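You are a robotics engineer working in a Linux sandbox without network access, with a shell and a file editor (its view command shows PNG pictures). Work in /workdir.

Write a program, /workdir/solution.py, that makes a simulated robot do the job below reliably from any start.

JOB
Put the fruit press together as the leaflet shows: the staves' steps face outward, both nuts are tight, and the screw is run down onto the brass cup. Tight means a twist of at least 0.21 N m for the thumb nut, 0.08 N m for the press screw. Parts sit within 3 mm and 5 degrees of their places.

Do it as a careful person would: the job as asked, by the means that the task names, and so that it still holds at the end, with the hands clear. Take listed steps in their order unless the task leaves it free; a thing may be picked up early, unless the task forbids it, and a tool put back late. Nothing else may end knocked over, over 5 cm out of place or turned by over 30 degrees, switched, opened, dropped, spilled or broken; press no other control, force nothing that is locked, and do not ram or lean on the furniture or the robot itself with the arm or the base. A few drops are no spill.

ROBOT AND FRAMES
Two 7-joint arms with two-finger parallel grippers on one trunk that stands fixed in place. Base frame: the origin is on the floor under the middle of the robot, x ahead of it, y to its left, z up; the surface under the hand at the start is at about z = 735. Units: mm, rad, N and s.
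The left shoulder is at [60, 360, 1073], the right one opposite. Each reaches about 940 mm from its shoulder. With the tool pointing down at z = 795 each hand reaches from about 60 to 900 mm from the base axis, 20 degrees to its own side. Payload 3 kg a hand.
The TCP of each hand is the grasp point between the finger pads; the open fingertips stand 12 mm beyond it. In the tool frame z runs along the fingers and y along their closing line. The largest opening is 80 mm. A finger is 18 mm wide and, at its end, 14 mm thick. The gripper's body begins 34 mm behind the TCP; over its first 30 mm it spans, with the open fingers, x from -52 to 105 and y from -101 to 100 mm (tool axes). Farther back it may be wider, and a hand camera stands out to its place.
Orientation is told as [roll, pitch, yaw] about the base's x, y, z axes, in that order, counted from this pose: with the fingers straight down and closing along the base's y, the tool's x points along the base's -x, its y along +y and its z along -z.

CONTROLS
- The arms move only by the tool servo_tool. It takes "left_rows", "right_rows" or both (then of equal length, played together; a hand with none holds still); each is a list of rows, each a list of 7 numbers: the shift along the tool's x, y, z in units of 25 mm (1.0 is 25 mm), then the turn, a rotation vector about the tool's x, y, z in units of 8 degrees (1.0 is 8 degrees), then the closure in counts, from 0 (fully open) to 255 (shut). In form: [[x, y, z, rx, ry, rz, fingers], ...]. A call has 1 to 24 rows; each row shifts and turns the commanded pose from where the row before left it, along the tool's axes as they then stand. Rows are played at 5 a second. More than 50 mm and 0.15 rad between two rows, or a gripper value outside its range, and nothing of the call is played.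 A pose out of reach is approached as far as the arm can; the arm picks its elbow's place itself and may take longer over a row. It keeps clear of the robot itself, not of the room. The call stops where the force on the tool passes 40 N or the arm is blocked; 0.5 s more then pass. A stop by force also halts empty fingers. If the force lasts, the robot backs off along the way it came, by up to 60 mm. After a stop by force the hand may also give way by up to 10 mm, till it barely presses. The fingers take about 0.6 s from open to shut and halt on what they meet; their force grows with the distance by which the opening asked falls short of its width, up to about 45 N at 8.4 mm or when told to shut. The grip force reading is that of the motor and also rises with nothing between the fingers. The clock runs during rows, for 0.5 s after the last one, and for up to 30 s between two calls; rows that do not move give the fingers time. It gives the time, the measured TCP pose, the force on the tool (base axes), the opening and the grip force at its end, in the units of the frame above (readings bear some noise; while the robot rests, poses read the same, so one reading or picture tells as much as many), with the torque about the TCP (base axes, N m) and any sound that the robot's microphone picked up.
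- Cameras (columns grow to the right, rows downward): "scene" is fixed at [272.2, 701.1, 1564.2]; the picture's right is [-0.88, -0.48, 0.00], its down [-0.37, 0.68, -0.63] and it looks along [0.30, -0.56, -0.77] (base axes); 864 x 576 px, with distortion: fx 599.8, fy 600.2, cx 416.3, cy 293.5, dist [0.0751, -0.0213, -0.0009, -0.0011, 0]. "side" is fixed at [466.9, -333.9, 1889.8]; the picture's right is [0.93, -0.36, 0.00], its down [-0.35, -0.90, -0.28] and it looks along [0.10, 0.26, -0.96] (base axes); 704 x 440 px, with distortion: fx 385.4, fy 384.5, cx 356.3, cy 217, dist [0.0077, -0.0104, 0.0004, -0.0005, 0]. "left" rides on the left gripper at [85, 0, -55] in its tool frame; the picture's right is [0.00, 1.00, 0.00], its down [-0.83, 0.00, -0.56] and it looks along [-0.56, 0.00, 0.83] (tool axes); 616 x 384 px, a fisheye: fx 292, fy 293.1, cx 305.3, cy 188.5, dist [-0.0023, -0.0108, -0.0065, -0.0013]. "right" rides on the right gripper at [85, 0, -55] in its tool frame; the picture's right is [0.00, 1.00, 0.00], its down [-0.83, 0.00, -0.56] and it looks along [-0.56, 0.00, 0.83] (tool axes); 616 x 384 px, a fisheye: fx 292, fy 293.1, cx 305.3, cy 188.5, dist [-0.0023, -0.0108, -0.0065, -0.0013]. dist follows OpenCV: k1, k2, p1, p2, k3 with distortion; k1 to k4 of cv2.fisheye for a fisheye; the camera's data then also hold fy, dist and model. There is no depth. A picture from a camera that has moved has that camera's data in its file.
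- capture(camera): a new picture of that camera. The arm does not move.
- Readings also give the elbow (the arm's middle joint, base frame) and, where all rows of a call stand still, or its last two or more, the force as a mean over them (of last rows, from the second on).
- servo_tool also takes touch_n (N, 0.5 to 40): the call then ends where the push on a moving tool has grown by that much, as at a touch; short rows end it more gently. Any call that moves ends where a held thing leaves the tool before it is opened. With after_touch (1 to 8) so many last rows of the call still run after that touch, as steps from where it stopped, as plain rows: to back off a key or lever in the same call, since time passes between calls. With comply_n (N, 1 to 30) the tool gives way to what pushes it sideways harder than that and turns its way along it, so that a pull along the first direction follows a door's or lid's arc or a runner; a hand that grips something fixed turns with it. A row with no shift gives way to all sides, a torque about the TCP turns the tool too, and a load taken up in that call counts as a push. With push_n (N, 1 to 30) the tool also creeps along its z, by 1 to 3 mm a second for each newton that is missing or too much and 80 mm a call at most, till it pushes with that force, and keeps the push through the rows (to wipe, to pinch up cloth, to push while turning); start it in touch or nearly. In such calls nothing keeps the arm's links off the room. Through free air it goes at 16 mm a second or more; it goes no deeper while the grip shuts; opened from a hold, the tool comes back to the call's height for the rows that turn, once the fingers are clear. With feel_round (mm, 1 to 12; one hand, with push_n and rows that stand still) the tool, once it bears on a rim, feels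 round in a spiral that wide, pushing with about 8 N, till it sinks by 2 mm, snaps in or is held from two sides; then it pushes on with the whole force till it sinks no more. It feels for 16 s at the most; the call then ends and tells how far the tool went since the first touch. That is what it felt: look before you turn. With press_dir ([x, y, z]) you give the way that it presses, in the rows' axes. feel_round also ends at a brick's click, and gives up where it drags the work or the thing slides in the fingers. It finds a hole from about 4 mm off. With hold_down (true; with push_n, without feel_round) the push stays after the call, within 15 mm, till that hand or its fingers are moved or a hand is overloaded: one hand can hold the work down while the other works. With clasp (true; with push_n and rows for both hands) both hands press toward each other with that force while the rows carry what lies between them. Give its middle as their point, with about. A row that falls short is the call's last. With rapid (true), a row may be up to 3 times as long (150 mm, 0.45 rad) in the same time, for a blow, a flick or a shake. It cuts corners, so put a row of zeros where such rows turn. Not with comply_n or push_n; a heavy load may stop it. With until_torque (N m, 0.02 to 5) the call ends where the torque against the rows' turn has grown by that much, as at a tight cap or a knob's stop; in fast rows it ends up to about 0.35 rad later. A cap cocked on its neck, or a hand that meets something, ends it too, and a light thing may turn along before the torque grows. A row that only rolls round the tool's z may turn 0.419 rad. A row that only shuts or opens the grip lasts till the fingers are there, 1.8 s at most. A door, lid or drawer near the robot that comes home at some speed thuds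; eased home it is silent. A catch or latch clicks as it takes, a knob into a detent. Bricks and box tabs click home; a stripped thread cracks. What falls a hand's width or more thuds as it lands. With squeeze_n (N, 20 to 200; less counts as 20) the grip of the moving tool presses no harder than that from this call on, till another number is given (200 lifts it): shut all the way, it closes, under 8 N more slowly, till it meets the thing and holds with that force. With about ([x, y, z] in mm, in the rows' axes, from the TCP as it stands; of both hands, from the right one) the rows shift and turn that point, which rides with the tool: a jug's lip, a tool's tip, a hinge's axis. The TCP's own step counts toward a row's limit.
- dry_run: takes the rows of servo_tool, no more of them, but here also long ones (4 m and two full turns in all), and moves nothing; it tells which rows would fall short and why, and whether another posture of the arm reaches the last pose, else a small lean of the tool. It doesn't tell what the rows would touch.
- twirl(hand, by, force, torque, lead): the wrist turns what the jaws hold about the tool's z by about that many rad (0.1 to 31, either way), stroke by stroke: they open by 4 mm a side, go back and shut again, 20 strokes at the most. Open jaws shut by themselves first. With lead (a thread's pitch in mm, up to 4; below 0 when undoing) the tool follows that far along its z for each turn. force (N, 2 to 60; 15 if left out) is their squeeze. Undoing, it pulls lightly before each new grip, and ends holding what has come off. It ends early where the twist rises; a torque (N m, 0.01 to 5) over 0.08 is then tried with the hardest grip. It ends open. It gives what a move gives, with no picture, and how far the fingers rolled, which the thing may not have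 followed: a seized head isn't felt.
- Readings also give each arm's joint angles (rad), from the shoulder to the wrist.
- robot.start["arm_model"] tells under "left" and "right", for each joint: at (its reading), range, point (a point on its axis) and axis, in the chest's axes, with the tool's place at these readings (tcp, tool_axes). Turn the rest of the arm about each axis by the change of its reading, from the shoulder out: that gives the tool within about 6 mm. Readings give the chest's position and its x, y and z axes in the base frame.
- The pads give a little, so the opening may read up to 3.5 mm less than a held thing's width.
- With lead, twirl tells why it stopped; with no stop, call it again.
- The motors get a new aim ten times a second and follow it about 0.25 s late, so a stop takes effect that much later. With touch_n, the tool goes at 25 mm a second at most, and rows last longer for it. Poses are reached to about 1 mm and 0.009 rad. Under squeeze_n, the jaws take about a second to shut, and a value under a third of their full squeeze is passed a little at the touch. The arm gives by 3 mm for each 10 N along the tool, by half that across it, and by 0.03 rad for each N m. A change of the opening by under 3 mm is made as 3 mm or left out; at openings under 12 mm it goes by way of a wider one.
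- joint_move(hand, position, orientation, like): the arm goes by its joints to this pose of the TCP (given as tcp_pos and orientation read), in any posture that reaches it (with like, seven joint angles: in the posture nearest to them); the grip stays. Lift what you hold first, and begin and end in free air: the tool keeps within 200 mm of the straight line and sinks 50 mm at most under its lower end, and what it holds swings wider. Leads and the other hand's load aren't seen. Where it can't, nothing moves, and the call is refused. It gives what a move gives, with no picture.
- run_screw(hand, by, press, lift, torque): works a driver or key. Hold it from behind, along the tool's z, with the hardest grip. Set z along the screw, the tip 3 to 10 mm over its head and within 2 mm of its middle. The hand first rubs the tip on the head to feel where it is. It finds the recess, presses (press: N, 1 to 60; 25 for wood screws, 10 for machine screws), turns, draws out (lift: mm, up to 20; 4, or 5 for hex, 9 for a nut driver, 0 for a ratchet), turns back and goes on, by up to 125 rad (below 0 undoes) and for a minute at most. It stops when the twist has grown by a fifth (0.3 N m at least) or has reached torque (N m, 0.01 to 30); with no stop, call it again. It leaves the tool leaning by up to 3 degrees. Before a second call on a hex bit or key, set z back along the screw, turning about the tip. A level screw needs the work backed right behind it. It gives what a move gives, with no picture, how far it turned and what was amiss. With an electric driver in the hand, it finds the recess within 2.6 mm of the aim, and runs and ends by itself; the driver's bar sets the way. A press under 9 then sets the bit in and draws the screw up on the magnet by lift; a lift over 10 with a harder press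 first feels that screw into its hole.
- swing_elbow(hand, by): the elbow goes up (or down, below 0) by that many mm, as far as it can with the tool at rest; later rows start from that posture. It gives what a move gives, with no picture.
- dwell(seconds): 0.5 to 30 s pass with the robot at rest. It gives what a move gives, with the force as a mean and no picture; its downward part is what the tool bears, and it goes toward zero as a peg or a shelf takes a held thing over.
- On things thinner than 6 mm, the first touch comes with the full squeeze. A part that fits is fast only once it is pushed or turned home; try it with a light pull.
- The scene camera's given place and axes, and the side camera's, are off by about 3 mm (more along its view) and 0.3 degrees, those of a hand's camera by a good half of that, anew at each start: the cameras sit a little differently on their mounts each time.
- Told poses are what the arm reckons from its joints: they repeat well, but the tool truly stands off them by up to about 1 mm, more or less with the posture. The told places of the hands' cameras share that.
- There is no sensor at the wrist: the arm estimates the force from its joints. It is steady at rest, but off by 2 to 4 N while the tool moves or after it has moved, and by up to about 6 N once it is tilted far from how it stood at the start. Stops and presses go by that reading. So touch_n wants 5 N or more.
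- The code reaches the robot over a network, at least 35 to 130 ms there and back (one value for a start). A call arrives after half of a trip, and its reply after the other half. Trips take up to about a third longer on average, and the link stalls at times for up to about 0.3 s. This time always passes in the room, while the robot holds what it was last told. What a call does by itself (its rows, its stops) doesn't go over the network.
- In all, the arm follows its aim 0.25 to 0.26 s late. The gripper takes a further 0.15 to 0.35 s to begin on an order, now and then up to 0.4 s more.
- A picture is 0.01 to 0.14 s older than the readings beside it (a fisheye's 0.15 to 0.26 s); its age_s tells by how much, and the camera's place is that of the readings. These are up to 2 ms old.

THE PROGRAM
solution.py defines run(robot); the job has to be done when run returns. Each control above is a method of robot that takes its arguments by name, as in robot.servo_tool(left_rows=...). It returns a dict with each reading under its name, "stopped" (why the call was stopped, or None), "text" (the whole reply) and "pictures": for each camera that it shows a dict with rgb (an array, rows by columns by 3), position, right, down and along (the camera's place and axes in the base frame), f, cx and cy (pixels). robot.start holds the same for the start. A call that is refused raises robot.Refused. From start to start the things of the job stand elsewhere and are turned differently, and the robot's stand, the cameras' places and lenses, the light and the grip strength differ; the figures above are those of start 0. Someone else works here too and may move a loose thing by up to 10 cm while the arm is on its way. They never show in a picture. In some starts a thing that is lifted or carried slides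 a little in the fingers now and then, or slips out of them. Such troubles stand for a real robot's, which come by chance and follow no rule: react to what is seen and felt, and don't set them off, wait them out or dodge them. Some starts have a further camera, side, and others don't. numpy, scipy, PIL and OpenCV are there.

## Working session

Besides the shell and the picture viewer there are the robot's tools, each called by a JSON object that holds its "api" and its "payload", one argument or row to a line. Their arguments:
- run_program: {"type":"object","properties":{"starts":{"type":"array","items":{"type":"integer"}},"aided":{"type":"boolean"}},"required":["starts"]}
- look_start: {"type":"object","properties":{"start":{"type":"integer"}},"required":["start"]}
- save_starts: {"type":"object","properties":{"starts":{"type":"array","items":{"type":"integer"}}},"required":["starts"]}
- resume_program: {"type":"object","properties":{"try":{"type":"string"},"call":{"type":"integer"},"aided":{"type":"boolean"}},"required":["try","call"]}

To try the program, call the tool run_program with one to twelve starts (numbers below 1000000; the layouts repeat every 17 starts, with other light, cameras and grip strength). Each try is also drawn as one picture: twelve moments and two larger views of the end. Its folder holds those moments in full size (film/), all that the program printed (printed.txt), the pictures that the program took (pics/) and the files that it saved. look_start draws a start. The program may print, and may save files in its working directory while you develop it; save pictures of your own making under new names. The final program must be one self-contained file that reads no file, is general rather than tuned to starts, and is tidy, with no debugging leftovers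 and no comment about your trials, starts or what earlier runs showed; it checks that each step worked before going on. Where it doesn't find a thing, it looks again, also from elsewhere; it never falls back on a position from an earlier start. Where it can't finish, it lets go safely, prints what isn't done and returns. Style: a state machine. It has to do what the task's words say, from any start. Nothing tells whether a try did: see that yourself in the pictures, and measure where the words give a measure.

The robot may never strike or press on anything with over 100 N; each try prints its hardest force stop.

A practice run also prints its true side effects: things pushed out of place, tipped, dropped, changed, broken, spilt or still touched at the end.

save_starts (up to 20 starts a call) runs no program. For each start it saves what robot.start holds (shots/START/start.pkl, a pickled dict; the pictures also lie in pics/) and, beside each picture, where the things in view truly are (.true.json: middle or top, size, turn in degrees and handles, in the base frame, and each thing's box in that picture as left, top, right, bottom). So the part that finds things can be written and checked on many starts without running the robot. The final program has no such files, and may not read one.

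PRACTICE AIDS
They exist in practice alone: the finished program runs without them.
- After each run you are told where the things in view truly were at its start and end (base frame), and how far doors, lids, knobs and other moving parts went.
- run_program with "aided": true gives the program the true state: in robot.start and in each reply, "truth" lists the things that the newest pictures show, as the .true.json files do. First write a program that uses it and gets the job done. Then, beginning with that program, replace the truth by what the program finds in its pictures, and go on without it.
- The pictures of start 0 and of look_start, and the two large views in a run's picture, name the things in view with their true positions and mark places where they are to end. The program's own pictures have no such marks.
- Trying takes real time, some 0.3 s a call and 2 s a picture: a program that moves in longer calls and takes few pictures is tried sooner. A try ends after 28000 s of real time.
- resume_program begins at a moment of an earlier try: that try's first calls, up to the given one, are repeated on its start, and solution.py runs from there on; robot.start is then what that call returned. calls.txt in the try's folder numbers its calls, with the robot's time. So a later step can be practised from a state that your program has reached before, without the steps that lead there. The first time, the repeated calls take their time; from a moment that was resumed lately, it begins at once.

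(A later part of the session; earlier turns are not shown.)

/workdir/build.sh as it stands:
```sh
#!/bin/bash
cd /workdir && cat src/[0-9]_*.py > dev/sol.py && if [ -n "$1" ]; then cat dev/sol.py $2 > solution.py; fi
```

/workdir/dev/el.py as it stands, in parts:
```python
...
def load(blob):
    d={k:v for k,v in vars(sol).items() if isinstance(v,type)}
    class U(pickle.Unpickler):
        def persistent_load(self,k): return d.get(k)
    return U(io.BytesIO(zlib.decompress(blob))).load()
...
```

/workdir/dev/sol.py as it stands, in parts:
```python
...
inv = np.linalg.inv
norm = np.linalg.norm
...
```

```bash
cd /workdir && ./build.sh 1 && cp -r src dev/src_044 && python3 - <<'E'
import ast,re,collections
s=open('solution.py').read()
t=ast.parse(s)
words=collections.Counter(re.findall(r'[A-Za-z_]\w*',s))
for n in ast.walk(t):
    if isinstance(n,(ast.FunctionDef,ast.ClassDef)) and words[n.name]<2: print('only once',n.name)
for n in t.body:
    if isinstance(n,ast.Assign):
        for x in ast.walk(n.targets[0]):
            if isinstance(x,ast.Name) and words[x.id]<2: print('const once',x.id)
    if isinstance(n,(ast.Import,ast.ImportFrom)):
        for a in n.names:
            if words[a.asname or a.name]<2: print('import once',a.name)
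print(len(s.splitlines()), 'open(' in s, 'truth' in s, 'pickle' in s)
E
tail -5 solution.py; md5sum solution.py
```

```text
only once __post_init__
only once choose
only once align
only once insert
only once release
only once check
only once offer
only once take_over
only once lay_down
only once tighten
only once drive
only once recover
only once examine
only once inspect
only once set_down
only once give_up
2286 False False False
        return State.DONE


def run(robot):
    Assembly(robot).run()
6043685896b4c5fc402e88fc9ef7571b  solution.py
```

{"api": "run_program", "payload": {
  "starts": [129,130,131,132,133,134,135,136,137,138,139,140]
}}

```text
start 129: the program ran to its end; ended at 1244 s after 477 calls; force stops 0; side effects: none; picture: runs/044_start129/film.png
truly, at the start (base frame, mm): press base middle [638.0, 68.0, 837.0], turned -89.0 degrees; stave middle [567.0, 292.0, 793.0], turned -89.0 degrees; stave middle [569.0, 240.0, 793.0], turned -89.0 degrees; stave middle [609.0, 293.0, 793.0], turned -89.0 degrees; stave middle [610.0, 241.0, 793.0], turned -89.0 degrees; stave middle [651.0, 294.0, 793.0], turned -89.0 degrees; stave middle [652.0, 242.0, 793.0], turned -89.0 degrees; stave middle [693.0, 295.0, 793.0], turned -89.0 degrees; stave middle [694.0, 243.0, 793.0], turned -89.0 degrees; stave middle [735.0, 296.0, 793.0], turned -89.0 degrees; stave middle [736.0, 244.0, 793.0], turned -89.0 degrees; wide hoop middle [537.0, 462.0, 743.0], turned 1.0 degrees; narrow hoop middle [783.0, 443.0, 743.0], turned -76.0 degrees; pressing plate middle [605.0, -150.0, 771.0], turned 146.0 degrees; thrust cup middle [821.0, 20.0, 743.0], turned -36.0 degrees; press beam middle [841.0, -220.0, 748.0], turned -4.0 degrees
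truly, at the end (base frame, mm): press base middle [638.0, 68.0, 837.0], turned -89.0 degrees; stave middle [630.0, 121.0, 830.0], turned -161.0 degrees; stave middle [631.0, 15.0, 830.0], turned -17.0 degrees; stave middle [704.0, 69.0, 830.0], turned 90.0 degrees; stave middle [664.0, 121.0, 830.0], turned 162.0 degrees; stave middle [666.0, 15.0, 830.0], turned 19.0 degrees; stave middle [592.0, 68.0, 830.0], turned -90.0 degrees; stave middle [693.0, 36.0, 830.0], turned 55.0 degrees; stave middle [603.0, 34.0, 830.0], turned -53.0 degrees; stave middle [602.0, 101.0, 830.0], turned -125.0 degrees; stave middle [692.0, 102.0, 830.0], turned 127.0 degrees; wide hoop middle [647.0, 68.0, 806.0], turned -180.0 degrees; narrow hoop middle [649.0, 67.0, 870.0], turned -179.0 degrees; pressing plate middle [647.0, 68.0, 834.0], turned -178.0 degrees; thrust cup middle [647.0, 67.0, 866.0], turned 81.0 degrees; press beam middle [647.0, 69.0, 920.0], turned 91.0 degrees
ALIGN: the wide hoop has slid in the fingers
ALIGN: the nut has slid in the fingers
The nut is tight: 0.63 N m
The nut is tight: 0.61 N m
The screw is tight: 0.41 N m
The press is put together

start 130: the program ran to its end; ended at 1660 s after 661 calls; force stops 0; side effects: none; picture: runs/044_start130/film.png
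truly, at the start (base frame, mm): press base middle [516.0, 9.0, 837.0], turned -90.0 degrees; stave middle [406.0, 231.0, 793.0], turned -90.0 degrees; stave middle [406.0, 179.0, 793.0], turned -90.0 degrees; stave middle [448.0, 231.0, 793.0], turned -90.0 degrees; stave middle [448.0, 179.0, 793.0], turned -90.0 degrees; stave middle [490.0, 231.0, 793.0], turned -90.0 degrees; stave middle [490.0, 179.0, 793.0], turned -90.0 degrees; stave middle [532.0, 231.0, 793.0], turned -90.0 degrees; stave middle [532.0, 179.0, 793.0], turned -90.0 degrees; stave middle [574.0, 231.0, 793.0], turned -90.0 degrees; stave middle [574.0, 179.0, 793.0], turned -90.0 degrees; wide hoop middle [438.0, 417.0, 743.0], turned -28.0 degrees; narrow hoop middle [753.0, 315.0, 743.0], turned -120.0 degrees; pressing plate middle [378.0, -210.0, 771.0], turned 169.0 degrees; thrust cup middle [551.0, -192.0, 743.0], turned 103.0 degrees; press beam middle [684.0, -289.0, 748.0], turned 93.0 degrees
truly, at the end (base frame, mm): press base middle [515.0, 9.0, 837.0], turned -91.0 degrees; stave middle [571.0, 40.0, 830.0], turned 125.0 degrees; stave middle [543.0, 61.0, 830.0], turned 161.0 degrees; stave middle [542.0, -45.0, 830.0], turned 17.0 degrees; stave middle [508.0, 62.0, 830.0], turned -162.0 degrees; stave middle [581.0, 8.0, 830.0], turned 89.0 degrees; stave middle [469.0, 9.0, 830.0], turned -91.0 degrees; stave middle [480.0, 41.0, 830.0], turned -127.0 degrees; stave middle [507.0, -44.0, 830.0], turned -18.0 degrees; stave middle [570.0, -24.0, 830.0], turned 53.0 degrees; stave middle [480.0, -24.0, 830.0], turned -55.0 degrees; wide hoop middle [523.0, 9.0, 806.0], turned 179.0 degrees; narrow hoop middle [525.0, 10.0, 870.0], turned 177.0 degrees; pressing plate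 middle [525.0, 9.0, 834.0], turned 148.0 degrees; thrust cup middle [525.0, 9.0, 866.0], turned 97.0 degrees; press beam middle [525.0, 9.0, 920.0], turned -91.0 degrees
INSERT: the stave did not go in
CARRY: the plate has slipped out of the fingers
Found the plate again
CARRY: the beam has slipped out of the fingers
Found the beam again
ALIGN: the beam has slipped out of the fingers
Found the beam again
The nut is tight: 0.38 N m
The nut is tight: 0.44 N m
The screw is tight: 0.87 N m
The press is put together

start 131: the program ran to its end; ended at 1607 s after 618 calls; force stops 0; side effects: none; picture: runs/044_start131/film.png
truly, at the start (base frame, mm): press base middle [654.0, -160.0, 837.0], turned 169.0 degrees; stave middle [572.0, 128.0, 793.0], turned -93.0 degrees; stave middle [570.0, 76.0, 793.0], turned -93.0 degrees; stave middle [614.0, 126.0, 793.0], turned -93.0 degrees; stave middle [612.0, 74.0, 793.0], turned -93.0 degrees; stave middle [656.0, 124.0, 793.0], turned -93.0 degrees; stave middle [654.0, 72.0, 793.0], turned -93.0 degrees; stave middle [698.0, 122.0, 793.0], turned -93.0 degrees; stave middle [696.0, 70.0, 793.0], turned -93.0 degrees; stave middle [740.0, 120.0, 793.0], turned -93.0 degrees; stave middle [738.0, 68.0, 793.0], turned -93.0 degrees; wide hoop middle [555.0, 309.0, 743.0], turned 65.0 degrees; narrow hoop middle [889.0, 226.0, 743.0], turned 125.0 degrees; pressing plate middle [552.0, -494.0, 771.0], turned 74.0 degrees; thrust cup middle [470.0, -131.0, 743.0], turned -108.0 degrees; press beam middle [838.0, -214.0, 748.0], turned -84.0 degrees
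truly, at the end (base frame, mm): press base middle [654.0, -160.0, 837.0], turned 169.0 degrees; stave middle [641.0, -224.0, 830.0], turned -11.0 degrees; stave middle [675.0, -220.0, 830.0], turned 26.0 degrees; stave middle [611.0, -208.0, 830.0], turned -46.0 degrees; stave middle [701.0, -197.0, 830.0], turned 60.0 degrees; stave middle [707.0, -163.0, 830.0], turned 97.0 degrees; stave middle [693.0, -132.0, 830.0], turned 133.0 degrees; stave middle [663.0, -115.0, 830.0], turned 169.0 degrees; stave middle [597.0, -177.0, 830.0], turned -83.0 degrees; stave middle [628.0, -119.0, 830.0], turned -155.0 degrees; stave middle [603.0, -142.0, 830.0], turned -119.0 degrees; wide hoop middle [653.0, -168.0, 806.0], turned -101.0 degrees; narrow hoop middle [652.0, -171.0, 870.0], turned 79.0 degrees; pressing plate middle [653.0, -169.0, 834.0], turned 178.0 degrees; thrust cup middle [654.0, -169.0, 866.0], turned -104.0 degrees; press beam middle [651.0, -169.0, 920.0], turned 169.0 degrees
DRAG: the beam had to be dragged out of a corner
Found the beam again
REACH: the right arm would fall short with the beam
CARRY: the beam has slipped out of the fingers
Found the beam again
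DRAG: the beam had to be dragged out of a corner
Found the beam again
ALIGN: the beam has slid in the fingers
The nut is tight: 0.30 N m
The nut is tight: 0.45 N m
ALIGN: the screw has slid in the fingers
The screw is tight: 0.30 N m
The press is put together

start 132: the program ran to its end; ended at 1219 s after 488 calls; force stops 0; side effects: none; picture: runs/044_start132/film.png
truly, at the start (base frame, mm): press base middle [494.0, -49.0, 837.0], turned -85.0 degrees; stave middle [425.0, 183.0, 793.0], turned -89.0 degrees; stave middle [427.0, 131.0, 793.0], turned -89.0 degrees; stave middle [467.0, 184.0, 793.0], turned -89.0 degrees; stave middle [469.0, 132.0, 793.0], turned -89.0 degrees; stave middle [509.0, 185.0, 793.0], turned -89.0 degrees; stave middle [511.0, 133.0, 793.0], turned -89.0 degrees; stave middle [551.0, 186.0, 793.0], turned -89.0 degrees; stave middle [553.0, 134.0, 793.0], turned -89.0 degrees; stave middle [593.0, 187.0, 793.0], turned -89.0 degrees; stave middle [595.0, 135.0, 793.0], turned -89.0 degrees; wide hoop middle [459.0, 311.0, 743.0], turned 171.0 degrees; narrow hoop middle [791.0, 335.0, 743.0], turned -44.0 degrees; pressing plate middle [422.0, -270.0, 771.0], turned 177.0 degrees; thrust cup middle [692.0, -238.0, 743.0], turned -116.0 degrees; press beam middle [710.0, -413.0, 748.0], turned -112.0 degrees
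truly, at the end (base frame, mm): press base middle [494.0, -49.0, 837.0], turned -85.0 degrees; stave middle [461.0, -84.0, 830.0], turned -50.0 degrees; stave middle [516.0, 6.0, 830.0], turned 167.0 degrees; stave middle [525.0, -99.0, 830.0], turned 22.0 degrees; stave middle [491.0, -102.0, 830.0], turned -14.0 degrees; stave middle [456.0, -19.0, 830.0], turned -121.0 degrees; stave middle [448.0, -52.0, 830.0], turned -85.0 degrees; stave middle [559.0, -43.0, 830.0], turned 95.0 degrees; stave middle [546.0, -12.0, 830.0], turned 130.0 degrees; stave middle [551.0, -77.0, 830.0], turned 59.0 degrees; stave middle [482.0, 3.0, 830.0], turned -157.0 degrees; wide hoop middle [504.0, -48.0, 806.0], turned 4.0 degrees; narrow hoop middle [505.0, -48.0, 870.0], turned 5.0 degrees; pressing plate middle [503.0, -47.0, 834.0], turned -128.0 degrees; thrust cup middle [503.0, -48.0, 866.0], turned -41.0 degrees; press beam middle [504.0, -47.0, 920.0], turned -85.0 degrees
The nut is tight: 0.47 N m
The nut is tight: 0.71 N m
The screw is tight: 0.38 N m
The press is put together

start 133: the program ran to its end; ended at 1248 s after 482 calls; force stops 0; side effects: none; picture: runs/044_start133/film.png
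truly, at the start (base frame, mm): press base middle [649.0, -94.0, 837.0], turned -87.0 degrees; stave middle [581.0, 124.0, 793.0], turned -89.0 degrees; stave middle [582.0, 72.0, 793.0], turned -89.0 degrees; stave middle [623.0, 125.0, 793.0], turned -89.0 degrees; stave middle [624.0, 73.0, 793.0], turned -89.0 degrees; stave middle [665.0, 126.0, 793.0], turned -89.0 degrees; stave middle [666.0, 74.0, 793.0], turned -89.0 degrees; stave middle [707.0, 126.0, 793.0], turned -89.0 degrees; stave middle [708.0, 74.0, 793.0], turned -89.0 degrees; stave middle [749.0, 127.0, 793.0], turned -89.0 degrees; stave middle [750.0, 75.0, 793.0], turned -89.0 degrees; wide hoop middle [531.0, 318.0, 743.0], turned 72.0 degrees; narrow hoop middle [770.0, 262.0, 743.0], turned -5.0 degrees; pressing plate middle [516.0, -301.0, 771.0], turned -2.0 degrees; thrust cup middle [471.0, -86.0, 743.0], turned -43.0 degrees; press beam middle [794.0, -369.0, 748.0], turned -105.0 degrees
truly, at the end (base frame, mm): press base middle [648.0, -94.0, 837.0], turned -87.0 degrees; stave middle [678.0, -145.0, 830.0], turned 21.0 degrees; stave middle [705.0, -123.0, 830.0], turned 57.0 degrees; stave middle [637.0, -41.0, 830.0], turned -159.0 degrees; stave middle [643.0, -147.0, 830.0], turned -15.0 degrees; stave middle [611.0, -63.0, 830.0], turned -123.0 degrees; stave middle [614.0, -128.0, 830.0], turned -52.0 degrees; stave middle [713.0, -90.0, 830.0], turned 93.0 degrees; stave middle [701.0, -58.0, 830.0], turned 128.0 degrees; stave middle [602.0, -96.0, 830.0], turned -87.0 degrees; stave middle [672.0, -39.0, 830.0], turned 165.0 degrees; wide hoop middle [657.0, -93.0, 806.0], turned 3.0 degrees; narrow hoop middle [658.0, -93.0, 870.0], turned 3.0 degrees; pressing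 plate middle [658.0, -93.0, 834.0], turned -14.0 degrees; thrust cup middle [659.0, -93.0, 866.0], turned -10.0 degrees; press beam middle [658.0, -93.0, 920.0], turned -87.0 degrees
The nut is tight: 0.52 N m
The nut is tight: 0.47 N m
The screw is tight: 0.32 N m
The press is put together

start 134: the program ran to its end; ended at 1286 s after 466 calls; force stops 0; side effects: none; picture: runs/044_start134/film.png
truly, at the start (base frame, mm): press base middle [438.0, -50.0, 837.0], turned -90.0 degrees; stave middle [382.0, 172.0, 793.0], turned -86.0 degrees; stave middle [385.0, 120.0, 793.0], turned -86.0 degrees; stave middle [424.0, 174.0, 793.0], turned -86.0 degrees; stave middle [427.0, 122.0, 793.0], turned -86.0 degrees; stave middle [466.0, 177.0, 793.0], turned -86.0 degrees; stave middle [469.0, 125.0, 793.0], turned -86.0 degrees; stave middle [508.0, 180.0, 793.0], turned -86.0 degrees; stave middle [511.0, 128.0, 793.0], turned -86.0 degrees; stave middle [550.0, 182.0, 793.0], turned -86.0 degrees; stave middle [553.0, 130.0, 793.0], turned -86.0 degrees; wide hoop middle [355.0, 368.0, 743.0], turned 160.0 degrees; narrow hoop middle [627.0, 328.0, 743.0], turned -167.0 degrees; pressing plate middle [342.0, -258.0, 771.0], turned -94.0 degrees; thrust cup middle [475.0, -512.0, 743.0], turned -126.0 degrees; press beam middle [578.0, -339.0, 748.0], turned -77.0 degrees
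truly, at the end (base frame, mm): press base middle [438.0, -50.0, 837.0], turned -90.0 degrees; stave middle [430.0, -104.0, 830.0], turned -18.0 degrees; stave middle [464.0, 3.0, 830.0], turned 162.0 degrees; stave middle [430.0, 2.0, 830.0], turned -162.0 degrees; stave middle [402.0, -83.0, 830.0], turned -55.0 degrees; stave middle [402.0, -17.0, 830.0], turned -126.0 degrees; stave middle [392.0, -50.0, 830.0], turned -90.0 degrees; stave middle [503.0, -50.0, 830.0], turned 90.0 degrees; stave middle [493.0, -17.0, 830.0], turned 126.0 degrees; stave middle [493.0, -83.0, 830.0], turned 54.0 degrees; stave middle [465.0, -103.0, 830.0], turned 18.0 degrees; wide hoop middle [448.0, -50.0, 806.0], turned 0.0 degrees; narrow hoop middle [448.0, -52.0, 870.0], turned 0.0 degrees; pressing plate middle [448.0, -49.0, 834.0], turned -109.0 degrees; thrust cup middle [449.0, -49.0, 866.0], turned -96.0 degrees; press beam middle [447.0, -50.0, 920.0], turned -90.0 degrees
ALIGN: the stave has slid in the fingers
ALIGN: the beam has slid in the fingers
The nut is tight: 0.49 N m
The nut is tight: 0.48 N m
The screw is tight: 0.31 N m
The press is put together

start 135: the program ran to its end; ended at 1186 s after 488 calls; force stops 0; side effects: none; picture: runs/044_start135/film.png
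truly, at the start (base frame, mm): press base middle [583.0, -85.0, 837.0], turned -88.0 degrees; stave middle [440.0, 151.0, 793.0], turned -89.0 degrees; stave middle [441.0, 99.0, 793.0], turned -89.0 degrees; stave middle [482.0, 152.0, 793.0], turned -89.0 degrees; stave middle [483.0, 100.0, 793.0], turned -89.0 degrees; stave middle [524.0, 153.0, 793.0], turned -89.0 degrees; stave middle [525.0, 101.0, 793.0], turned -89.0 degrees; stave middle [566.0, 153.0, 793.0], turned -89.0 degrees; stave middle [567.0, 101.0, 793.0], turned -89.0 degrees; stave middle [608.0, 154.0, 793.0], turned -89.0 degrees; stave middle [609.0, 102.0, 793.0], turned -89.0 degrees; wide hoop middle [409.0, 309.0, 743.0], turned 14.0 degrees; narrow hoop middle [757.0, 260.0, 743.0], turned 39.0 degrees; pressing plate middle [506.0, -310.0, 771.0], turned 51.0 degrees; thrust cup middle [365.0, -198.0, 743.0], turned 160.0 degrees; press beam middle [757.0, -449.0, 748.0], turned 51.0 degrees
truly, at the end (base frame, mm): press base middle [583.0, -86.0, 837.0], turned -88.0 degrees; stave middle [537.0, -87.0, 830.0], turned -88.0 degrees; stave middle [608.0, -32.0, 830.0], turned 164.0 degrees; stave middle [573.0, -33.0, 830.0], turned -160.0 degrees; stave middle [578.0, -139.0, 830.0], turned -16.0 degrees; stave middle [612.0, -137.0, 830.0], turned 20.0 degrees; stave middle [547.0, -54.0, 830.0], turned -124.0 degrees; stave middle [639.0, -117.0, 830.0], turned 56.0 degrees; stave middle [637.0, -51.0, 830.0], turned 127.0 degrees; stave middle [649.0, -83.0, 830.0], turned 92.0 degrees; stave middle [549.0, -119.0, 830.0], turned -52.0 degrees; wide hoop middle [593.0, -85.0, 806.0], turned -178.0 degrees; narrow hoop middle [594.0, -85.0, 870.0], turned 2.0 degrees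; pressing plate middle [593.0, -84.0, 834.0], turned 69.0 degrees; thrust cup middle [594.0, -85.0, 866.0], turned 142.0 degrees; press beam middle [592.0, -86.0, 920.0], turned 92.0 degrees
The nut is tight: 0.45 N m
The nut is tight: 0.43 N m
The screw is tight: 0.31 N m
The press is put together

start 136: the program ran to its end; ended at 1292 s after 504 calls; force stops 0; side effects: none; picture: runs/044_start136/film.png
truly, at the start (base frame, mm): press base middle [581.0, -112.0, 837.0], turned 177.0 degrees; stave middle [487.0, 129.0, 793.0], turned -93.0 degrees; stave middle [485.0, 78.0, 793.0], turned -93.0 degrees; stave middle [529.0, 127.0, 793.0], turned -93.0 degrees; stave middle [527.0, 76.0, 793.0], turned -93.0 degrees; stave middle [571.0, 125.0, 793.0], turned -93.0 degrees; stave middle [568.0, 74.0, 793.0], turned -93.0 degrees; stave middle [613.0, 123.0, 793.0], turned -93.0 degrees; stave middle [610.0, 72.0, 793.0], turned -93.0 degrees; stave middle [655.0, 121.0, 793.0], turned -93.0 degrees; stave middle [652.0, 69.0, 793.0], turned -93.0 degrees; wide hoop middle [578.0, 395.0, 743.0], turned 106.0 degrees; narrow hoop middle [853.0, 285.0, 743.0], turned 122.0 degrees; pressing plate middle [505.0, -325.0, 771.0], turned -95.0 degrees; thrust cup middle [610.0, -289.0, 743.0], turned -116.0 degrees; press beam middle [754.0, -402.0, 748.0], turned -72.0 degrees
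truly, at the end (base frame, mm): press base middle [581.0, -112.0, 837.0], turned 177.0 degrees; stave middle [584.0, -66.0, 830.0], turned 176.0 degrees; stave middle [632.0, -142.0, 830.0], turned 69.0 degrees; stave middle [550.0, -75.0, 830.0], turned -148.0 degrees; stave middle [610.0, -169.0, 830.0], turned 33.0 degrees; stave middle [526.0, -136.0, 830.0], turned -76.0 degrees; stave middle [528.0, -101.0, 830.0], turned -111.0 degrees; stave middle [616.0, -79.0, 830.0], turned 141.0 degrees; stave middle [545.0, -165.0, 830.0], turned -39.0 degrees; stave middle [634.0, -108.0, 830.0], turned 104.0 degrees; stave middle [577.0, -178.0, 830.0], turned -4.0 degrees; wide hoop middle [581.0, -121.0, 806.0], turned -94.0 degrees; narrow hoop middle [580.0, -123.0, 870.0], turned 87.0 degrees; pressing plate middle [581.0, -122.0, 834.0], turned -113.0 degrees; thrust cup middle [581.0, -121.0, 866.0], turned -160.0 degrees; press beam middle [581.0, -122.0, 920.0], turned 177.0 degrees
REACH: the narrow hoop is not where it was
Found the narrow hoop again
The nut is tight: 0.46 N m
The nut is tight: 0.43 N m
The screw is tight: 0.32 N m
The press is put together

start 137: the program ran to its end; ended at 1328 s after 594 calls; force stops 0; side effects: none; picture: runs/044_start137/film.png
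truly, at the start (base frame, mm): press base middle [623.0, -189.0, 837.0], turned -91.0 degrees; stave middle [506.0, 31.0, 793.0], turned -90.0 degrees; stave middle [506.0, -21.0, 793.0], turned -90.0 degrees; stave middle [548.0, 31.0, 793.0], turned -90.0 degrees; stave middle [548.0, -21.0, 793.0], turned -90.0 degrees; stave middle [590.0, 31.0, 793.0], turned -90.0 degrees; stave middle [590.0, -21.0, 793.0], turned -90.0 degrees; stave middle [632.0, 31.0, 793.0], turned -90.0 degrees; stave middle [632.0, -21.0, 793.0], turned -90.0 degrees; stave middle [674.0, 31.0, 793.0], turned -90.0 degrees; stave middle [674.0, -21.0, 793.0], turned -90.0 degrees; wide hoop middle [495.0, 165.0, 743.0], turned -50.0 degrees; narrow hoop middle [719.0, 208.0, 743.0], turned 122.0 degrees; pressing plate middle [669.0, -406.0, 771.0], turned -153.0 degrees; thrust cup middle [442.0, -542.0, 743.0], turned 97.0 degrees; press beam middle [892.0, -484.0, 748.0], turned -16.0 degrees
truly, at the end (base frame, mm): press base middle [623.0, -189.0, 837.0], turned -92.0 degrees; stave middle [648.0, -243.0, 830.0], turned 16.0 degrees; stave middle [589.0, -156.0, 830.0], turned -128.0 degrees; stave middle [688.0, -191.0, 830.0], turned 88.0 degrees; stave middle [677.0, -224.0, 830.0], turned 52.0 degrees; stave middle [614.0, -242.0, 830.0], turned -20.0 degrees; stave middle [679.0, -158.0, 830.0], turned 124.0 degrees; stave middle [651.0, -137.0, 830.0], turned 160.0 degrees; stave middle [587.0, -221.0, 830.0], turned -56.0 degrees; stave middle [617.0, -136.0, 830.0], turned -163.0 degrees; stave middle [577.0, -188.0, 830.0], turned -92.0 degrees; wide hoop middle [631.0, -189.0, 806.0], turned -1.0 degrees; narrow hoop middle [633.0, -190.0, 870.0], turned -2.0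 degrees; pressing plate middle [631.0, -189.0, 834.0], turned -72.0 degrees; thrust cup middle [631.0, -190.0, 866.0], turned -159.0 degrees; press beam middle [632.0, -190.0, 920.0], turned -91.0 degrees
The nut is tight: 0.64 N m
The nut is tight: 0.42 N m
The screw is tight: 0.30 N m
The press is put together

start 138: the program ran to its end; ended at 1206 s after 477 calls; force stops 0; side effects: none; picture: runs/044_start138/film.png
truly, at the start (base frame, mm): press base middle [664.0, -75.0, 837.0], turned -10.0 degrees; stave middle [502.0, 175.0, 793.0], turned -89.0 degrees; stave middle [503.0, 123.0, 793.0], turned -89.0 degrees; stave middle [544.0, 176.0, 793.0], turned -89.0 degrees; stave middle [545.0, 124.0, 793.0], turned -89.0 degrees; stave middle [586.0, 176.0, 793.0], turned -89.0 degrees; stave middle [587.0, 124.0, 793.0], turned -89.0 degrees; stave middle [628.0, 177.0, 793.0], turned -89.0 degrees; stave middle [629.0, 125.0, 793.0], turned -89.0 degrees; stave middle [670.0, 178.0, 793.0], turned -89.0 degrees; stave middle [671.0, 126.0, 793.0], turned -89.0 degrees; wide hoop middle [525.0, 331.0, 743.0], turned -39.0 degrees; narrow hoop middle [807.0, 207.0, 743.0], turned -64.0 degrees; pressing plate middle [462.0, -317.0, 771.0], turned -85.0 degrees; thrust cup middle [465.0, -179.0, 743.0], turned 159.0 degrees; press beam middle [698.0, -426.0, 748.0], turned -80.0 degrees
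truly, at the end (base frame, mm): press base middle [664.0, -75.0, 837.0], turned -10.0 degrees; stave middle [656.0, -120.0, 830.0], turned -10.0 degrees; stave middle [706.0, -26.0, 830.0], turned 134.0 degrees; stave middle [676.0, -10.0, 830.0], turned 170.0 degrees; stave middle [715.0, -91.0, 830.0], turned 62.0 degrees; stave middle [610.0, -73.0, 830.0], turned -82.0 degrees; stave middle [626.0, -103.0, 830.0], turned -46.0 degrees; stave middle [721.0, -57.0, 830.0], turned 98.0 degrees; stave middle [616.0, -39.0, 830.0], turned -118.0 degrees; stave middle [690.0, -115.0, 830.0], turned 26.0 degrees; stave middle [641.0, -15.0, 830.0], turned -154.0 degrees; wide hoop middle [666.0, -65.0, 806.0], turned 80.0 degrees; narrow hoop middle [666.0, -66.0, 870.0], turned -100.0 degrees; pressing plate middle [666.0, -66.0, 834.0], turned -100.0 degrees; thrust cup middle [666.0, -65.0, 866.0], turned -136.0 degrees; press beam middle [666.0, -65.0, 920.0], turned 170.0 degrees
The nut is tight: 0.45 N m
The nut is tight: 0.38 N m
The screw is tight: 0.31 N m
The press is put together

start 139: the program ran to its end; ended at 1374 s after 598 calls; force stops 0; side effects: none; picture: runs/044_start139/film.png
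truly, at the start (base frame, mm): press base middle [717.0, -7.0, 837.0], turned -91.0 degrees; stave middle [547.0, 250.0, 793.0], turned -92.0 degrees; stave middle [546.0, 198.0, 793.0], turned -92.0 degrees; stave middle [589.0, 248.0, 793.0], turned -92.0 degrees; stave middle [588.0, 196.0, 793.0], turned -92.0 degrees; stave middle [631.0, 247.0, 793.0], turned -92.0 degrees; stave middle [630.0, 195.0, 793.0], turned -92.0 degrees; stave middle [673.0, 246.0, 793.0], turned -92.0 degrees; stave middle [672.0, 194.0, 793.0], turned -92.0 degrees; stave middle [715.0, 245.0, 793.0], turned -92.0 degrees; stave middle [714.0, 193.0, 793.0], turned -92.0 degrees; wide hoop middle [545.0, 419.0, 743.0], turned 89.0 degrees; narrow hoop middle [783.0, 433.0, 743.0], turned -59.0 degrees; pressing plate middle [508.0, -96.0, 771.0], turned 28.0 degrees; thrust cup middle [541.0, -228.0, 743.0], turned 119.0 degrees; press beam middle [681.0, -388.0, 748.0], turned -65.0 degrees
truly, at the end (base frame, mm): press base middle [715.0, -8.0, 837.0], turned -91.0 degrees; stave middle [670.0, -7.0, 830.0], turned -91.0 degrees; stave middle [770.0, -42.0, 830.0], turned 53.0 degrees; stave middle [771.0, 24.0, 830.0], turned 124.0 degrees; stave middle [741.0, -62.0, 830.0], turned 17.0 degrees; stave middle [710.0, 45.0, 830.0], turned -163.0 degrees; stave middle [744.0, 44.0, 830.0], turned 161.0 degrees; stave middle [681.0, 25.0, 830.0], turned -127.0 degrees; stave middle [707.0, -61.0, 830.0], turned -19.0 degrees; stave middle [781.0, -9.0, 830.0], turned 89.0 degrees; stave middle [680.0, -40.0, 830.0], turned -55.0 degrees; wide hoop middle [725.0, -8.0, 806.0], turned -1.0 degrees; narrow hoop middle [727.0, -8.0, 870.0], turned -2.0 degrees; pressing plate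 middle [726.0, -11.0, 834.0], turned -8.0 degrees; thrust cup middle [726.0, -12.0, 866.0], turned 142.0 degrees; press beam middle [725.0, -8.0, 920.0], turned -92.0 degrees
The nut is tight: 0.32 N m
ALIGN: the nut has slid in the fingers
The nut is tight: 0.46 N m
The screw is tight: 1.03 N m
The press is put together

start 140: the program ran to its end; ended at 1386 s after 579 calls; force stops 0; side effects: none; picture: runs/044_start140/film.png
truly, at the start (base frame, mm): press base middle [622.0, 3.0, 837.0], turned -85.0 degrees; stave middle [556.0, 231.0, 793.0], turned -90.0 degrees; stave middle [556.0, 179.0, 793.0], turned -90.0 degrees; stave middle [598.0, 231.0, 793.0], turned -90.0 degrees; stave middle [598.0, 179.0, 793.0], turned -90.0 degrees; stave middle [640.0, 231.0, 793.0], turned -90.0 degrees; stave middle [640.0, 179.0, 793.0], turned -90.0 degrees; stave middle [682.0, 231.0, 793.0], turned -90.0 degrees; stave middle [682.0, 179.0, 793.0], turned -90.0 degrees; stave middle [724.0, 231.0, 793.0], turned -90.0 degrees; stave middle [724.0, 179.0, 793.0], turned -90.0 degrees; wide hoop middle [591.0, 377.0, 743.0], turned -24.0 degrees; narrow hoop middle [840.0, 365.0, 743.0], turned -2.0 degrees; pressing plate middle [485.0, -214.0, 771.0], turned -146.0 degrees; thrust cup middle [818.0, -90.0, 743.0], turned -96.0 degrees; press beam middle [780.0, -257.0, 748.0], turned -91.0 degrees
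truly, at the end (base frame, mm): press base middle [621.0, 3.0, 837.0], turned -85.0 degrees; stave middle [609.0, 55.0, 830.0], turned -157.0 degrees; stave middle [589.0, -32.0, 830.0], turned -49.0 degrees; stave middle [583.0, 33.0, 830.0], turned -121.0 degrees; stave middle [673.0, 40.0, 830.0], turned 131.0 degrees; stave middle [653.0, -47.0, 830.0], turned 23.0 degrees; stave middle [575.0, 0.0, 830.0], turned -85.0 degrees; stave middle [687.0, 9.0, 830.0], turned 95.0 degrees; stave middle [644.0, 59.0, 830.0], turned 166.0 degrees; stave middle [679.0, -25.0, 830.0], turned 59.0 degrees; stave middle [618.0, -50.0, 830.0], turned -13.0 degrees; wide hoop middle [632.0, 4.0, 806.0], turned -175.0 degrees; narrow hoop middle [631.0, 4.0, 870.0], turned 5.0 degrees; pressing plate middle [632.0, 5.0, 834.0], turned -96.0 degrees; thrust cup middle [632.0, 5.0, 866.0], turned -130.0 degrees; press beam middle [631.0, 4.0, 920.0], turned -86.0 degrees
CARRY: the stave has slipped out of the fingers
Found the stave again
CARRY: the stave has slipped out of the fingers
Found the stave again
ALIGN: the beam has slid in the fingers
The nut is tight: 0.33 N m
ALIGN: the nut has slid in the fingers
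The nut is tight: 0.44 N m
The screw is tight: 0.30 N m
The press is put together
```

```bash
cd /workdir && ls runs/044_start139 runs/044_start139/film && ls runs/044_start139/pics | wc -l && ls runs/044_start139/pics | tail -30 && cat runs/044_start139/printed.txt; ls runs | tr '\n' ' '
```

```text
runs/044_start139:
calls.txt
film
film.png
pics
printed.txt
solution.py

runs/044_start139/film:
00_0s.png
01_58s.png
02_119s.png
03_152s.png
04_193s.png
05_250s.png
06_364s.png
07_452s.png
08_575s.png
09_849s.png
10_1185s.png
11_1374s.png
236
431_left.json
431_left.png
433_left.json
433_left.png
438_left.json
438_left.png
440_left.json
440_left.png
444_left.json
444_left.png
474_left.json
474_left.png
477_right.json
477_right.png
480_right.json
480_right.png
484_right.json
484_right.png
486_right.json
486_right.png
637_right.json
637_right.png
638_right.json
638_right.png
640_right.json
640_right.png
642_right.json
642_right.png
644_right.json
644_right.png
The nut is tight: 0.32 N m
ALIGN: the nut has slid in the fingers
The nut is tight: 0.46 N m
The screw is tight: 1.03 N m
The press is put together
002_start0 003_start0 004_start0 005_start0 006_start0 007_start0 008_start0 009_start0 010_start0 011_start0 012_start0 013_start17 013_start18 013_start19 013_start20 013_start21 013_start22 013_start23 013_start24 013_start25 014_start26 014_start27 014_start28 014_start29 014_start30 014_start31 014_start32 014_start33 015_start0 016_start0 017_start0 018_start0 018_start18 018_start19 019_start19 019_start20 019_start34 020_start18 020_start27 020_start29 021_start36 021_start37 021_start38 021_start40 021_start42 021_start43 022_start35 022_start39 022_start41 022_start44 022_start45 022_start46 022_start47 022_start48 022_start49 022_start50 022_start51 022_start53 023_start0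 025_start0 025_start1 025_start2 025_start3 025_start4 025_start7 026_start0 026_start1 026_start2 026_start7 027_start0 027_start1 027_start2 027_start3 027_start4 027_start5 027_start6 027_start7 028_start0 029_start1 029_start10 029_start12 029_start13 029_start2 029_start5 029_start8 029_start9 030_start54 030_start55 030_start56 030_start57 030_start58 030_start59 030_start60 030_start61 030_start62 030_start63 030_start64 030_start65 031_start62 032_start63 033_start63 034_start61 035_start61 036_start66 036_start67 036_start68 036_start69 036_start70 036_start71 036_start72 036_start74 036_start76 036_start78 036_start79 036_start80 037_start67 038_start81 038_start82 038_start83 038_start85 038_start86 038_start89 038_start90 038_start91 038_start93 038_start94 038_start96 038_start97 039_start100 039_start101 039_start102 039_start103 039_start104 039_start84 039_start87 039_start88 039_start92 039_start95 039_start98 039_start99 040_start105 040_start106 040_start107 040_start108 040_start109 040_start110 040_start111 040_start112 040_start113 040_start114 040_start115 040_start116 041_start109 042_start117 042_start118 042_start119 042_start120 042_start121 042_start122 042_start123 042_start124 042_start125 042_start126 042_start127 042_start128 043_start128 044_start129 044_start130 044_start131 044_start132 044_start133 044_start134 044_start135 044_start136 044_start137 044_start138 044_start139 044_start140 
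```

View /workdir/runs/044_start139/film.png

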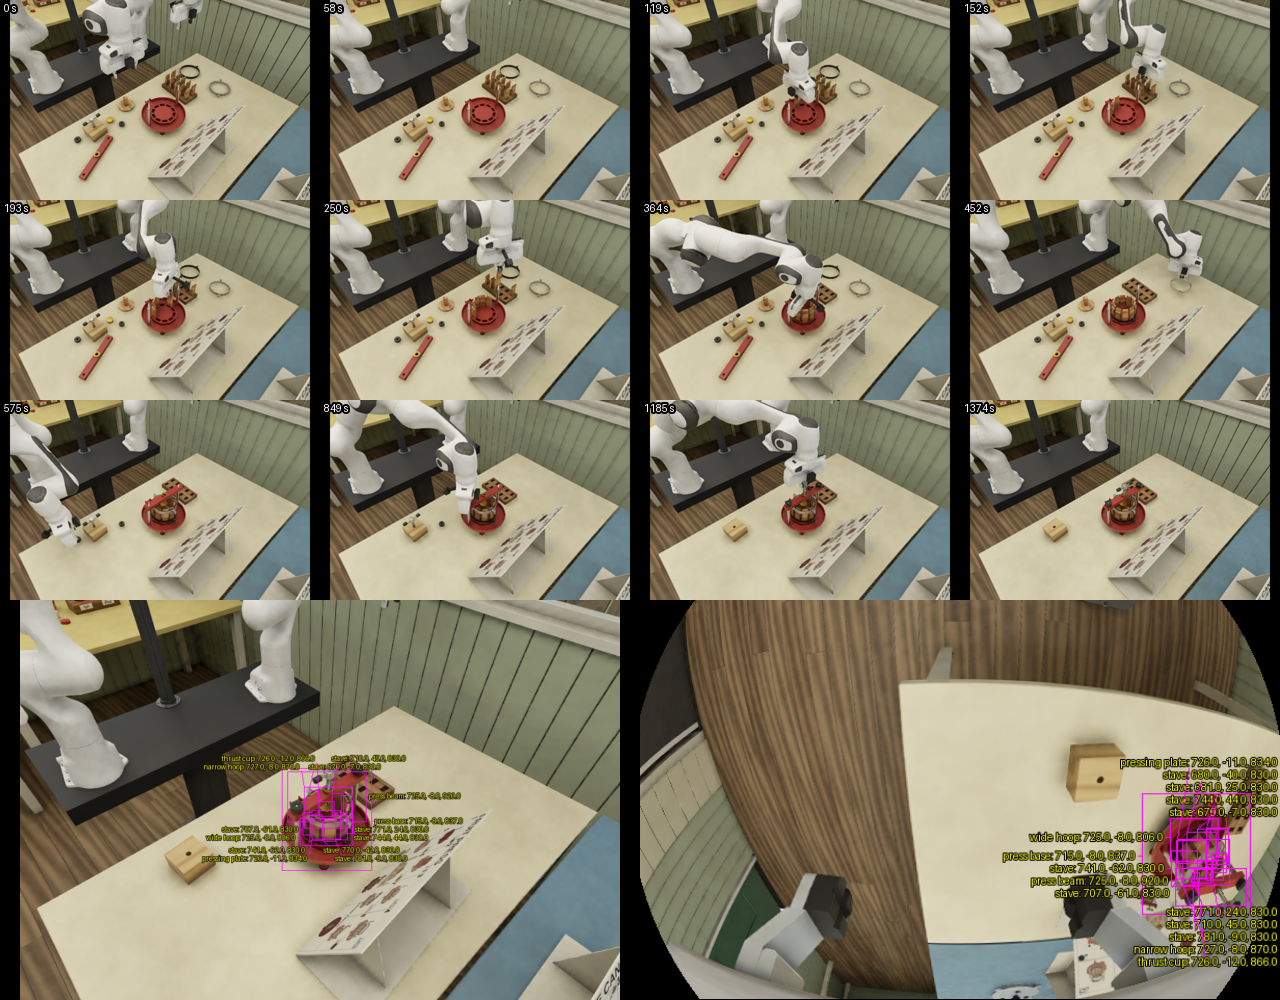

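```bash
cd /workdir/dev && cat > q1.py <<'E'
import pickle,glob,sys,numpy as np
from sol import *
np.set_printoptions(precision=1,suppress=True,linewidth=200)
for r in sorted(glob.glob('../runs/0[34][0-9]_*')):
    if r[8:11]<'036': continue
    try: E=pickle.load(open(r+'/events.pkl','rb'))['events']
    except Exception as e: continue
    out=[]
    for e in E:
        if e['name'] in('plate','cup') and not e['held']:
            b=[p for n,p in e['things'] if n=='base']
            if not b: continue
            d=(inv(b[0])@e['after'])[:3,3]
            if norm(d[:2])<10: out.append('%s%d(%.1f,%.1f)'%(e['name'][0],len(e['n']),d[0],d[1]))
    print(r[8:],' '.join(out))
E
python3 q1.py | cut -c1-150; cat ../runs/044_start139/pics/637_right.json; grep -n capture ../runs/044_start139/calls.txt | tail -45 | awk '{print $1,$2}' | tr '\n' ' '; ls ../runs/044_start139/pics/*.png | tail -45 | xargs -n1 basename | tr '\n' ' '
```

```text
036_start66 p1(0.3,-0.0) p2(-0.7,2.1) c1(-1.6,2.9) p4(-1.4,2.0) c4(-0.7,2.4)
036_start67 p1(-1.5,-0.4) p2(-1.4,-0.5) c1(-0.6,-0.4)
036_start68 p1(-1.1,-0.8) p2(-1.3,-0.7) c1(-1.9,-1.1) p4(-2.2,-0.8) c4(-1.9,-0.6)
036_start69 p1(-0.8,0.3) p2(-1.1,0.5) c1(-1.1,0.4)
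036_start70 p1(-0.3,1.7) p2(-1.3,1.9) c1(-1.5,1.2) p4(-0.7,1.1) c4(-1.2,0.9)
036_start71 p1(-1.9,1.5) p2(-3.0,1.8) c1(-2.9,2.0) p4(-2.4,2.3) c4(-2.6,2.7)
036_start72 p1(0.2,0.7) p2(0.4,0.6) c1(1.1,0.3) p4(0.8,1.0) c4(1.5,1.0)
036_start74 p1(-0.4,-0.4) p2(-0.5,-0.4) c1(-0.3,0.2) p4(-0.2,0.1) c4(0.1,-0.2)
036_start76 p1(-0.1,-1.4) p2(-0.2,-1.3) c1(0.7,-1.6)
036_start78 p1(0.8,0.5) p2(0.9,0.8) c1(0.4,0.6) p4(1.3,0.8) c4(1.6,1.2)
036_start79 p1(-1.0,-0.6) p2(-1.9,-1.0) c1(-2.8,-1.3) p4(-1.6,-0.4) c4(-1.7,-0.4)
036_start80 p1(-0.9,-0.2) p2(0.1,-0.6) c1(0.1,-0.1) p4(0.2,-0.5) c4(0.5,-0.5)
037_start67 p4(-0.7,-0.1) c4(-0.1,-1.0)
038_start81 p1(1.4,1.2) p2(0.3,0.5) p2(0.4,0.6) c1(0.4,0.2) p4(0.7,1.2) c4(0.2,0.5)
038_start82 p1(-0.7,0.9) p2(-0.2,0.8) p2(-0.3,0.8) c1(0.3,0.5) p4(0.1,0.5) c4(0.9,0.5)
038_start83 p1(-0.4,-0.1) p2(-1.6,1.2) p2(-1.3,1.1) c1(-2.1,1.7) p4(-1.6,1.8) c4(-0.8,1.9)
038_start85 p1(0.2,-0.5) p2(0.0,-0.7) p2(0.1,-0.7) c1(0.6,-0.0) p4(0.7,-0.1) c4(0.5,0.6)
038_start86 p1(-1.2,-0.1) p2(-1.0,0.0) p2(-1.0,-0.0) c1(-0.6,0.5) p4(-0.5,0.5) c4(0.5,0.7)
038_start89 p1(0.5,-0.5) p2(-1.3,-1.5) p2(-0.8,-1.3) c1(-1.3,-1.6) p4(-0.3,-0.1) c4(-0.4,-0.4)
038_start90 p1(-2.0,0.7) p2(-2.1,0.6) p2(-2.1,0.6) c1(-1.7,-0.3) p4(-1.9,0.7) c4(-1.4,0.7)
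038_start91 p1(-0.9,1.1) p2(-0.9,1.1) p2(-0.8,1.0) c1(-0.7,1.5) p4(0.1,1.4) c4(0.7,1.9)
038_start93 p1(0.3,0.5) p2(0.3,0.7) p2(0.5,0.5) c1(2.0,1.0) p4(1.3,0.9) c4(1.9,1.1)
038_start94 p1(1.0,0.5) p2(0.4,0.8) p2(0.3,0.9) c1(-0.4,0.5) p4(0.6,1.3) c4(0.9,1.6)
038_start96 p1(1.5,-0.8) p2(0.3,0.1) p2(0.4,0.1) c1(-0.3,0.5) p4(0.1,-0.0) c4(0.3,-0.1)
038_start97 p1(-0.5,-0.6) p2(0.7,-0.3) p2(0.7,-0.3) c1(1.0,-0.1) p4(0.1,0.0) c4(0.7,0.5)
039_start100 p1(1.0,-1.1) p2(0.9,-1.0) p2(0.8,-0.8) c1(0.1,-0.1) p4(-0.5,0.5) c4(0.1,1.0)
039_start101 p1(0.8,0.4) p2(0.6,0.7) p2(0.6,0.7) c1(1.2,-0.2) p4(1.2,0.8) c4(1.2,0.1)
039_start102 p1(-1.2,-0.4) p2(-1.3,-0.4) p2(-1.3,-0.4) c1(-0.3,-0.6) p4(-0.9,0.4) c4(-0.8,-0.4)
039_start103 p1(-0.2,0.3) p2(-0.1,0.5) p2(-0.1,0.5) c1(1.3,0.2) p4(0.7,0.6) c4(1.3,0.7)
039_start104 p1(1.3,0.3) p2(-0.5,0.3) p2(-0.5,0.3) c1(-0.6,0.3) p4(0.2,0.4) c4(0.2,0.2)
039_start84 p1(-0.7,0.5) p2(-0.9,0.1) p2(-1.0,0.2) c1(-1.0,0.0) p4(-0.8,0.7) c4(-0.3,0.6)
039_start87 p1(-0.6,1.3) p2(0.8,0.0) p2(0.7,0.1) c1(2.0,-0.7) p4(1.3,0.1) c4(1.8,0.1)
039_start88 p1(0.3,0.2) p2(1.0,0.0) p2(1.1,0.1) c1(0.1,1.2) p4(1.0,1.2) c4(1.2,1.8)
039_start92 p1(0.8,-0.6) p2(-0.3,1.2) p2(-0.0,1.0) c1(0.2,1.1) p4(-0.0,0.9) c4(0.5,0.8)
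039_start95 p1(0.6,-0.0) p2(0.5,-0.2) p2(0.5,-0.2) c1(0.7,-0.5) p4(-0.2,-0.0) c4(0.0,-0.3)
039_start98 p1(1.5,1.4) p2(-1.1,1.0) p2(-0.4,1.3) c1(-0.2,1.2) p4(1.0,0.8) c4(1.0,0.3)
039_start99 p1(-0.8,-1.2) p2(-0.9,-1.1) p2(-0.8,-1.0) c1(-0.6,-0.5) p4(-1.0,-0.1) c4(-0.5,0.4)
040_start105 p1(0.5,-0.1) p2(1.4,0.8) p2(1.4,0.8) c1(1.4,0.7) p4(1.4,1.4) c4(1.8,1.1)
040_start106 p1(0.5,0.4) p2(-1.4,1.7) p2(-0.9,1.3) c1(-1.2,1.3) p4(-0.1,0.5) c4(0.2,0.5)
040_start107 p1(-0.2,0.2) p2(-0.5,0.4) p2(-0.5,0.4) c1(0.4,0.4) p4(0.4,0.3) c4(1.1,0.7)
040_start108 p1(-0.3,-0.2) p2(0.1,-0.1) p2(0.0,-0.1) c1(0.6,-0.2) p4(-0.1,0.4) c4(0.7,0.5)
040_start109 p1(1.1,1.3) p2(0.4,1.0) p2(0.7,1.2) c1(1.3,1.6)
040_start110 p1(-0.6,-0.1) p2(-0.4,0.1) p2(-0.3,-0.0) c1(-0.2,-0.5) p4(-0.1,0.3) c4(0.1,-0.2)
040_start111 p1(1.1,1.4) p2(-0.4,0.9) p2(-0.2,1.0) c1(-0.7,-0.1) p4(-0.0,0.2) c4(0.7,0.2)
040_start112 p1(0.4,0.5) p2(0.0,0.6) p2(0.1,0.6) c1(0.4,1.0) p4(-0.0,0.9) c4(0.5,1.2)
040_start113 p1(0.9,0.1) p2(-0.4,0.1) p2(-0.3,0.1) c1(-1.5,-0.0) p4(-0.5,-0.7) c4(-0.1,-0.3)
040_start114 p1(0.0,-0.7) p2(-0.0,-0.8) p2(0.1,-0.9) c1(-1.0,0.2) p4(-0.6,-0.2) c4(-1.1,0.2)
040_start115 p1(1.9,0.5) p2(0.7,0.1) p2(0.8,0.0) c1(-0.6,-0.4) p4(0.4,1.3) c4(0.7,1.1)
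040_start116 p1(-0.8,1.6) p2(-0.9,1.6) p2(-1.1,1.7) c1(-0.7,1.5) p4(-0.5,2.0) c4(-0.4,2.8)
041_start109 p4(0.2,1.4) c4(-0.2,0.7)
042_start117 p1(1.2,-0.9) p2(1.0,-0.8) p2(0.8,-0.9) c1(0.8,-0.6) p4(0.2,-0.5) c4(0.1,-0.5)
042_start118 p1(-0.9,0.0) p2(-0.4,1.0) p2(-0.5,1.1) c1(-0.7,1.5) p4(-0.4,1.2) c4(0.1,0.5)
042_start119 p1(-1.6,-0.7) p2(-1.6,-0.5) p2(-1.6,-0.6) c1(-2.2,-1.0) p4(-2.4,-1.0) c4(-2.2,-1.0)
042_start120 p1(-1.0,0.4) p2(-1.2,0.5) p2(-1.2,0.5) c1(-0.8,-0.0) p4(-0.7,0.9) c4(-0.6,0.9)
042_start121 p1(-0.4,0.8) p2(-0.4,0.7) p2(-0.5,0.8) c1(-0.2,0.5) p4(-0.2,0.8) c4(-0.3,0.8)
042_start122 p1(2.1,1.1) p2(2.2,0.9) p2(2.1,0.9) c1(2.6,0.7) p4(2.3,1.6) c4(2.9,1.5)
042_start123 p1(0.0,0.5) p2(0.7,0.4) p2(1.0,0.1) c1(0.4,-0.1) p4(0.1,0.9) c4(0.7,1.1)
042_start124 p1(-0.3,-0.2) p2(-0.2,0.0) p2(-0.2,0.1) c1(1.3,-0.3) p4(0.7,-0.0) c4(1.3,-0.3)
042_start125 p1(-0.8,0.0) p2(-0.8,0.4) p2(-0.7,0.4) c1(-0.6,-0.1) p4(-0.8,0.8) c4(-0.7,0.6)
042_start126 p1(1.4,0.7) p2(0.7,0.4) p2(0.6,0.3) c1(-0.5,0.2) p4(0.1,0.4) c4(-0.3,0.2)
042_start127 p1(-0.8,1.2) p2(-0.6,1.3) p2(-0.6,1.3) c1(-0.6,1.1) p4(-0.8,1.8) c4(-0.4,1.6)
042_start128 
043_start128 p1(1.3,1.1) p2(0.7,1.5) p2(0.8,1.4) c1(0.3,1.2) p4(-0.2,1.9) c4(-0.3,2.3)
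{"position": [667.5, -70.6, 1087.1], "right": [-0.7343, 0.6788, -0.0014], "down": [0.5572, 0.6039, 0.5699], "along": [0.3877, 0.4178, -0.8217], "f": 292.0, "cx": 305.3, "cy": 188.5, "fy": 293.1, "dist": [-0.0023, -0.0108, -0.0065, -0.0013], "model": "fisheye", "age_s": 0.188}227:227 458.3 229:229 459.6 234:234 467.3 236:236 473.8 239:239 476.7 243:243 483.6 245:245 484.8 251:251 497.9 253:253 514.3 256:256 517.8 260:260 525.1 262:262 526.7 267:267 534.7 271:271 546.1 274:274 549.3 278:278 556.6 280:280 558.0 285:285 568.6 287:287 575.5 290:290 579.1 294:294 586.9 296:296 588.1 301:301 595.5 303:303 597.7 306:306 600.6 374:374 880.5 378:378 893.3 381:381 896.5 385:385 904.6 387:387 906.6 390:390 919.9 392:392 921.1 397:397 938.8 399:399 941.0 402:402 944.2 429:429 1133.2 432:432 1140.9 435:435 1143.8 439:439 1150.2 441:441 1151.4 589:589 1358.6 590:590 1359.6 592:592 1361.4 594:594 1364.2 596:596 1368.7 259_left.png 261_left.png 266_left.png 268_left.png 272_left.png 276_left.png 278_left.png 284_left.png 287_left.png 290_left.png 294_left.png 296_left.png 301_left.png 306_right.png 309_right.png 313_right.png 315_right.png 320_right.png 323_right.png 326_right.png 330_right.png 332_right.png 337_right.png 339_right.png 342_right.png 414_right.png 418_left.png 422_left.png 426_left.png 428_left.png 431_left.png 433_left.png 438_left.png 440_left.png 444_left.png 474_left.png 477_right.png 480_right.png 484_right.png 486_right.png 637_right.png 638_right.png 640_right.png 642_right.png 644_right.png 
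```

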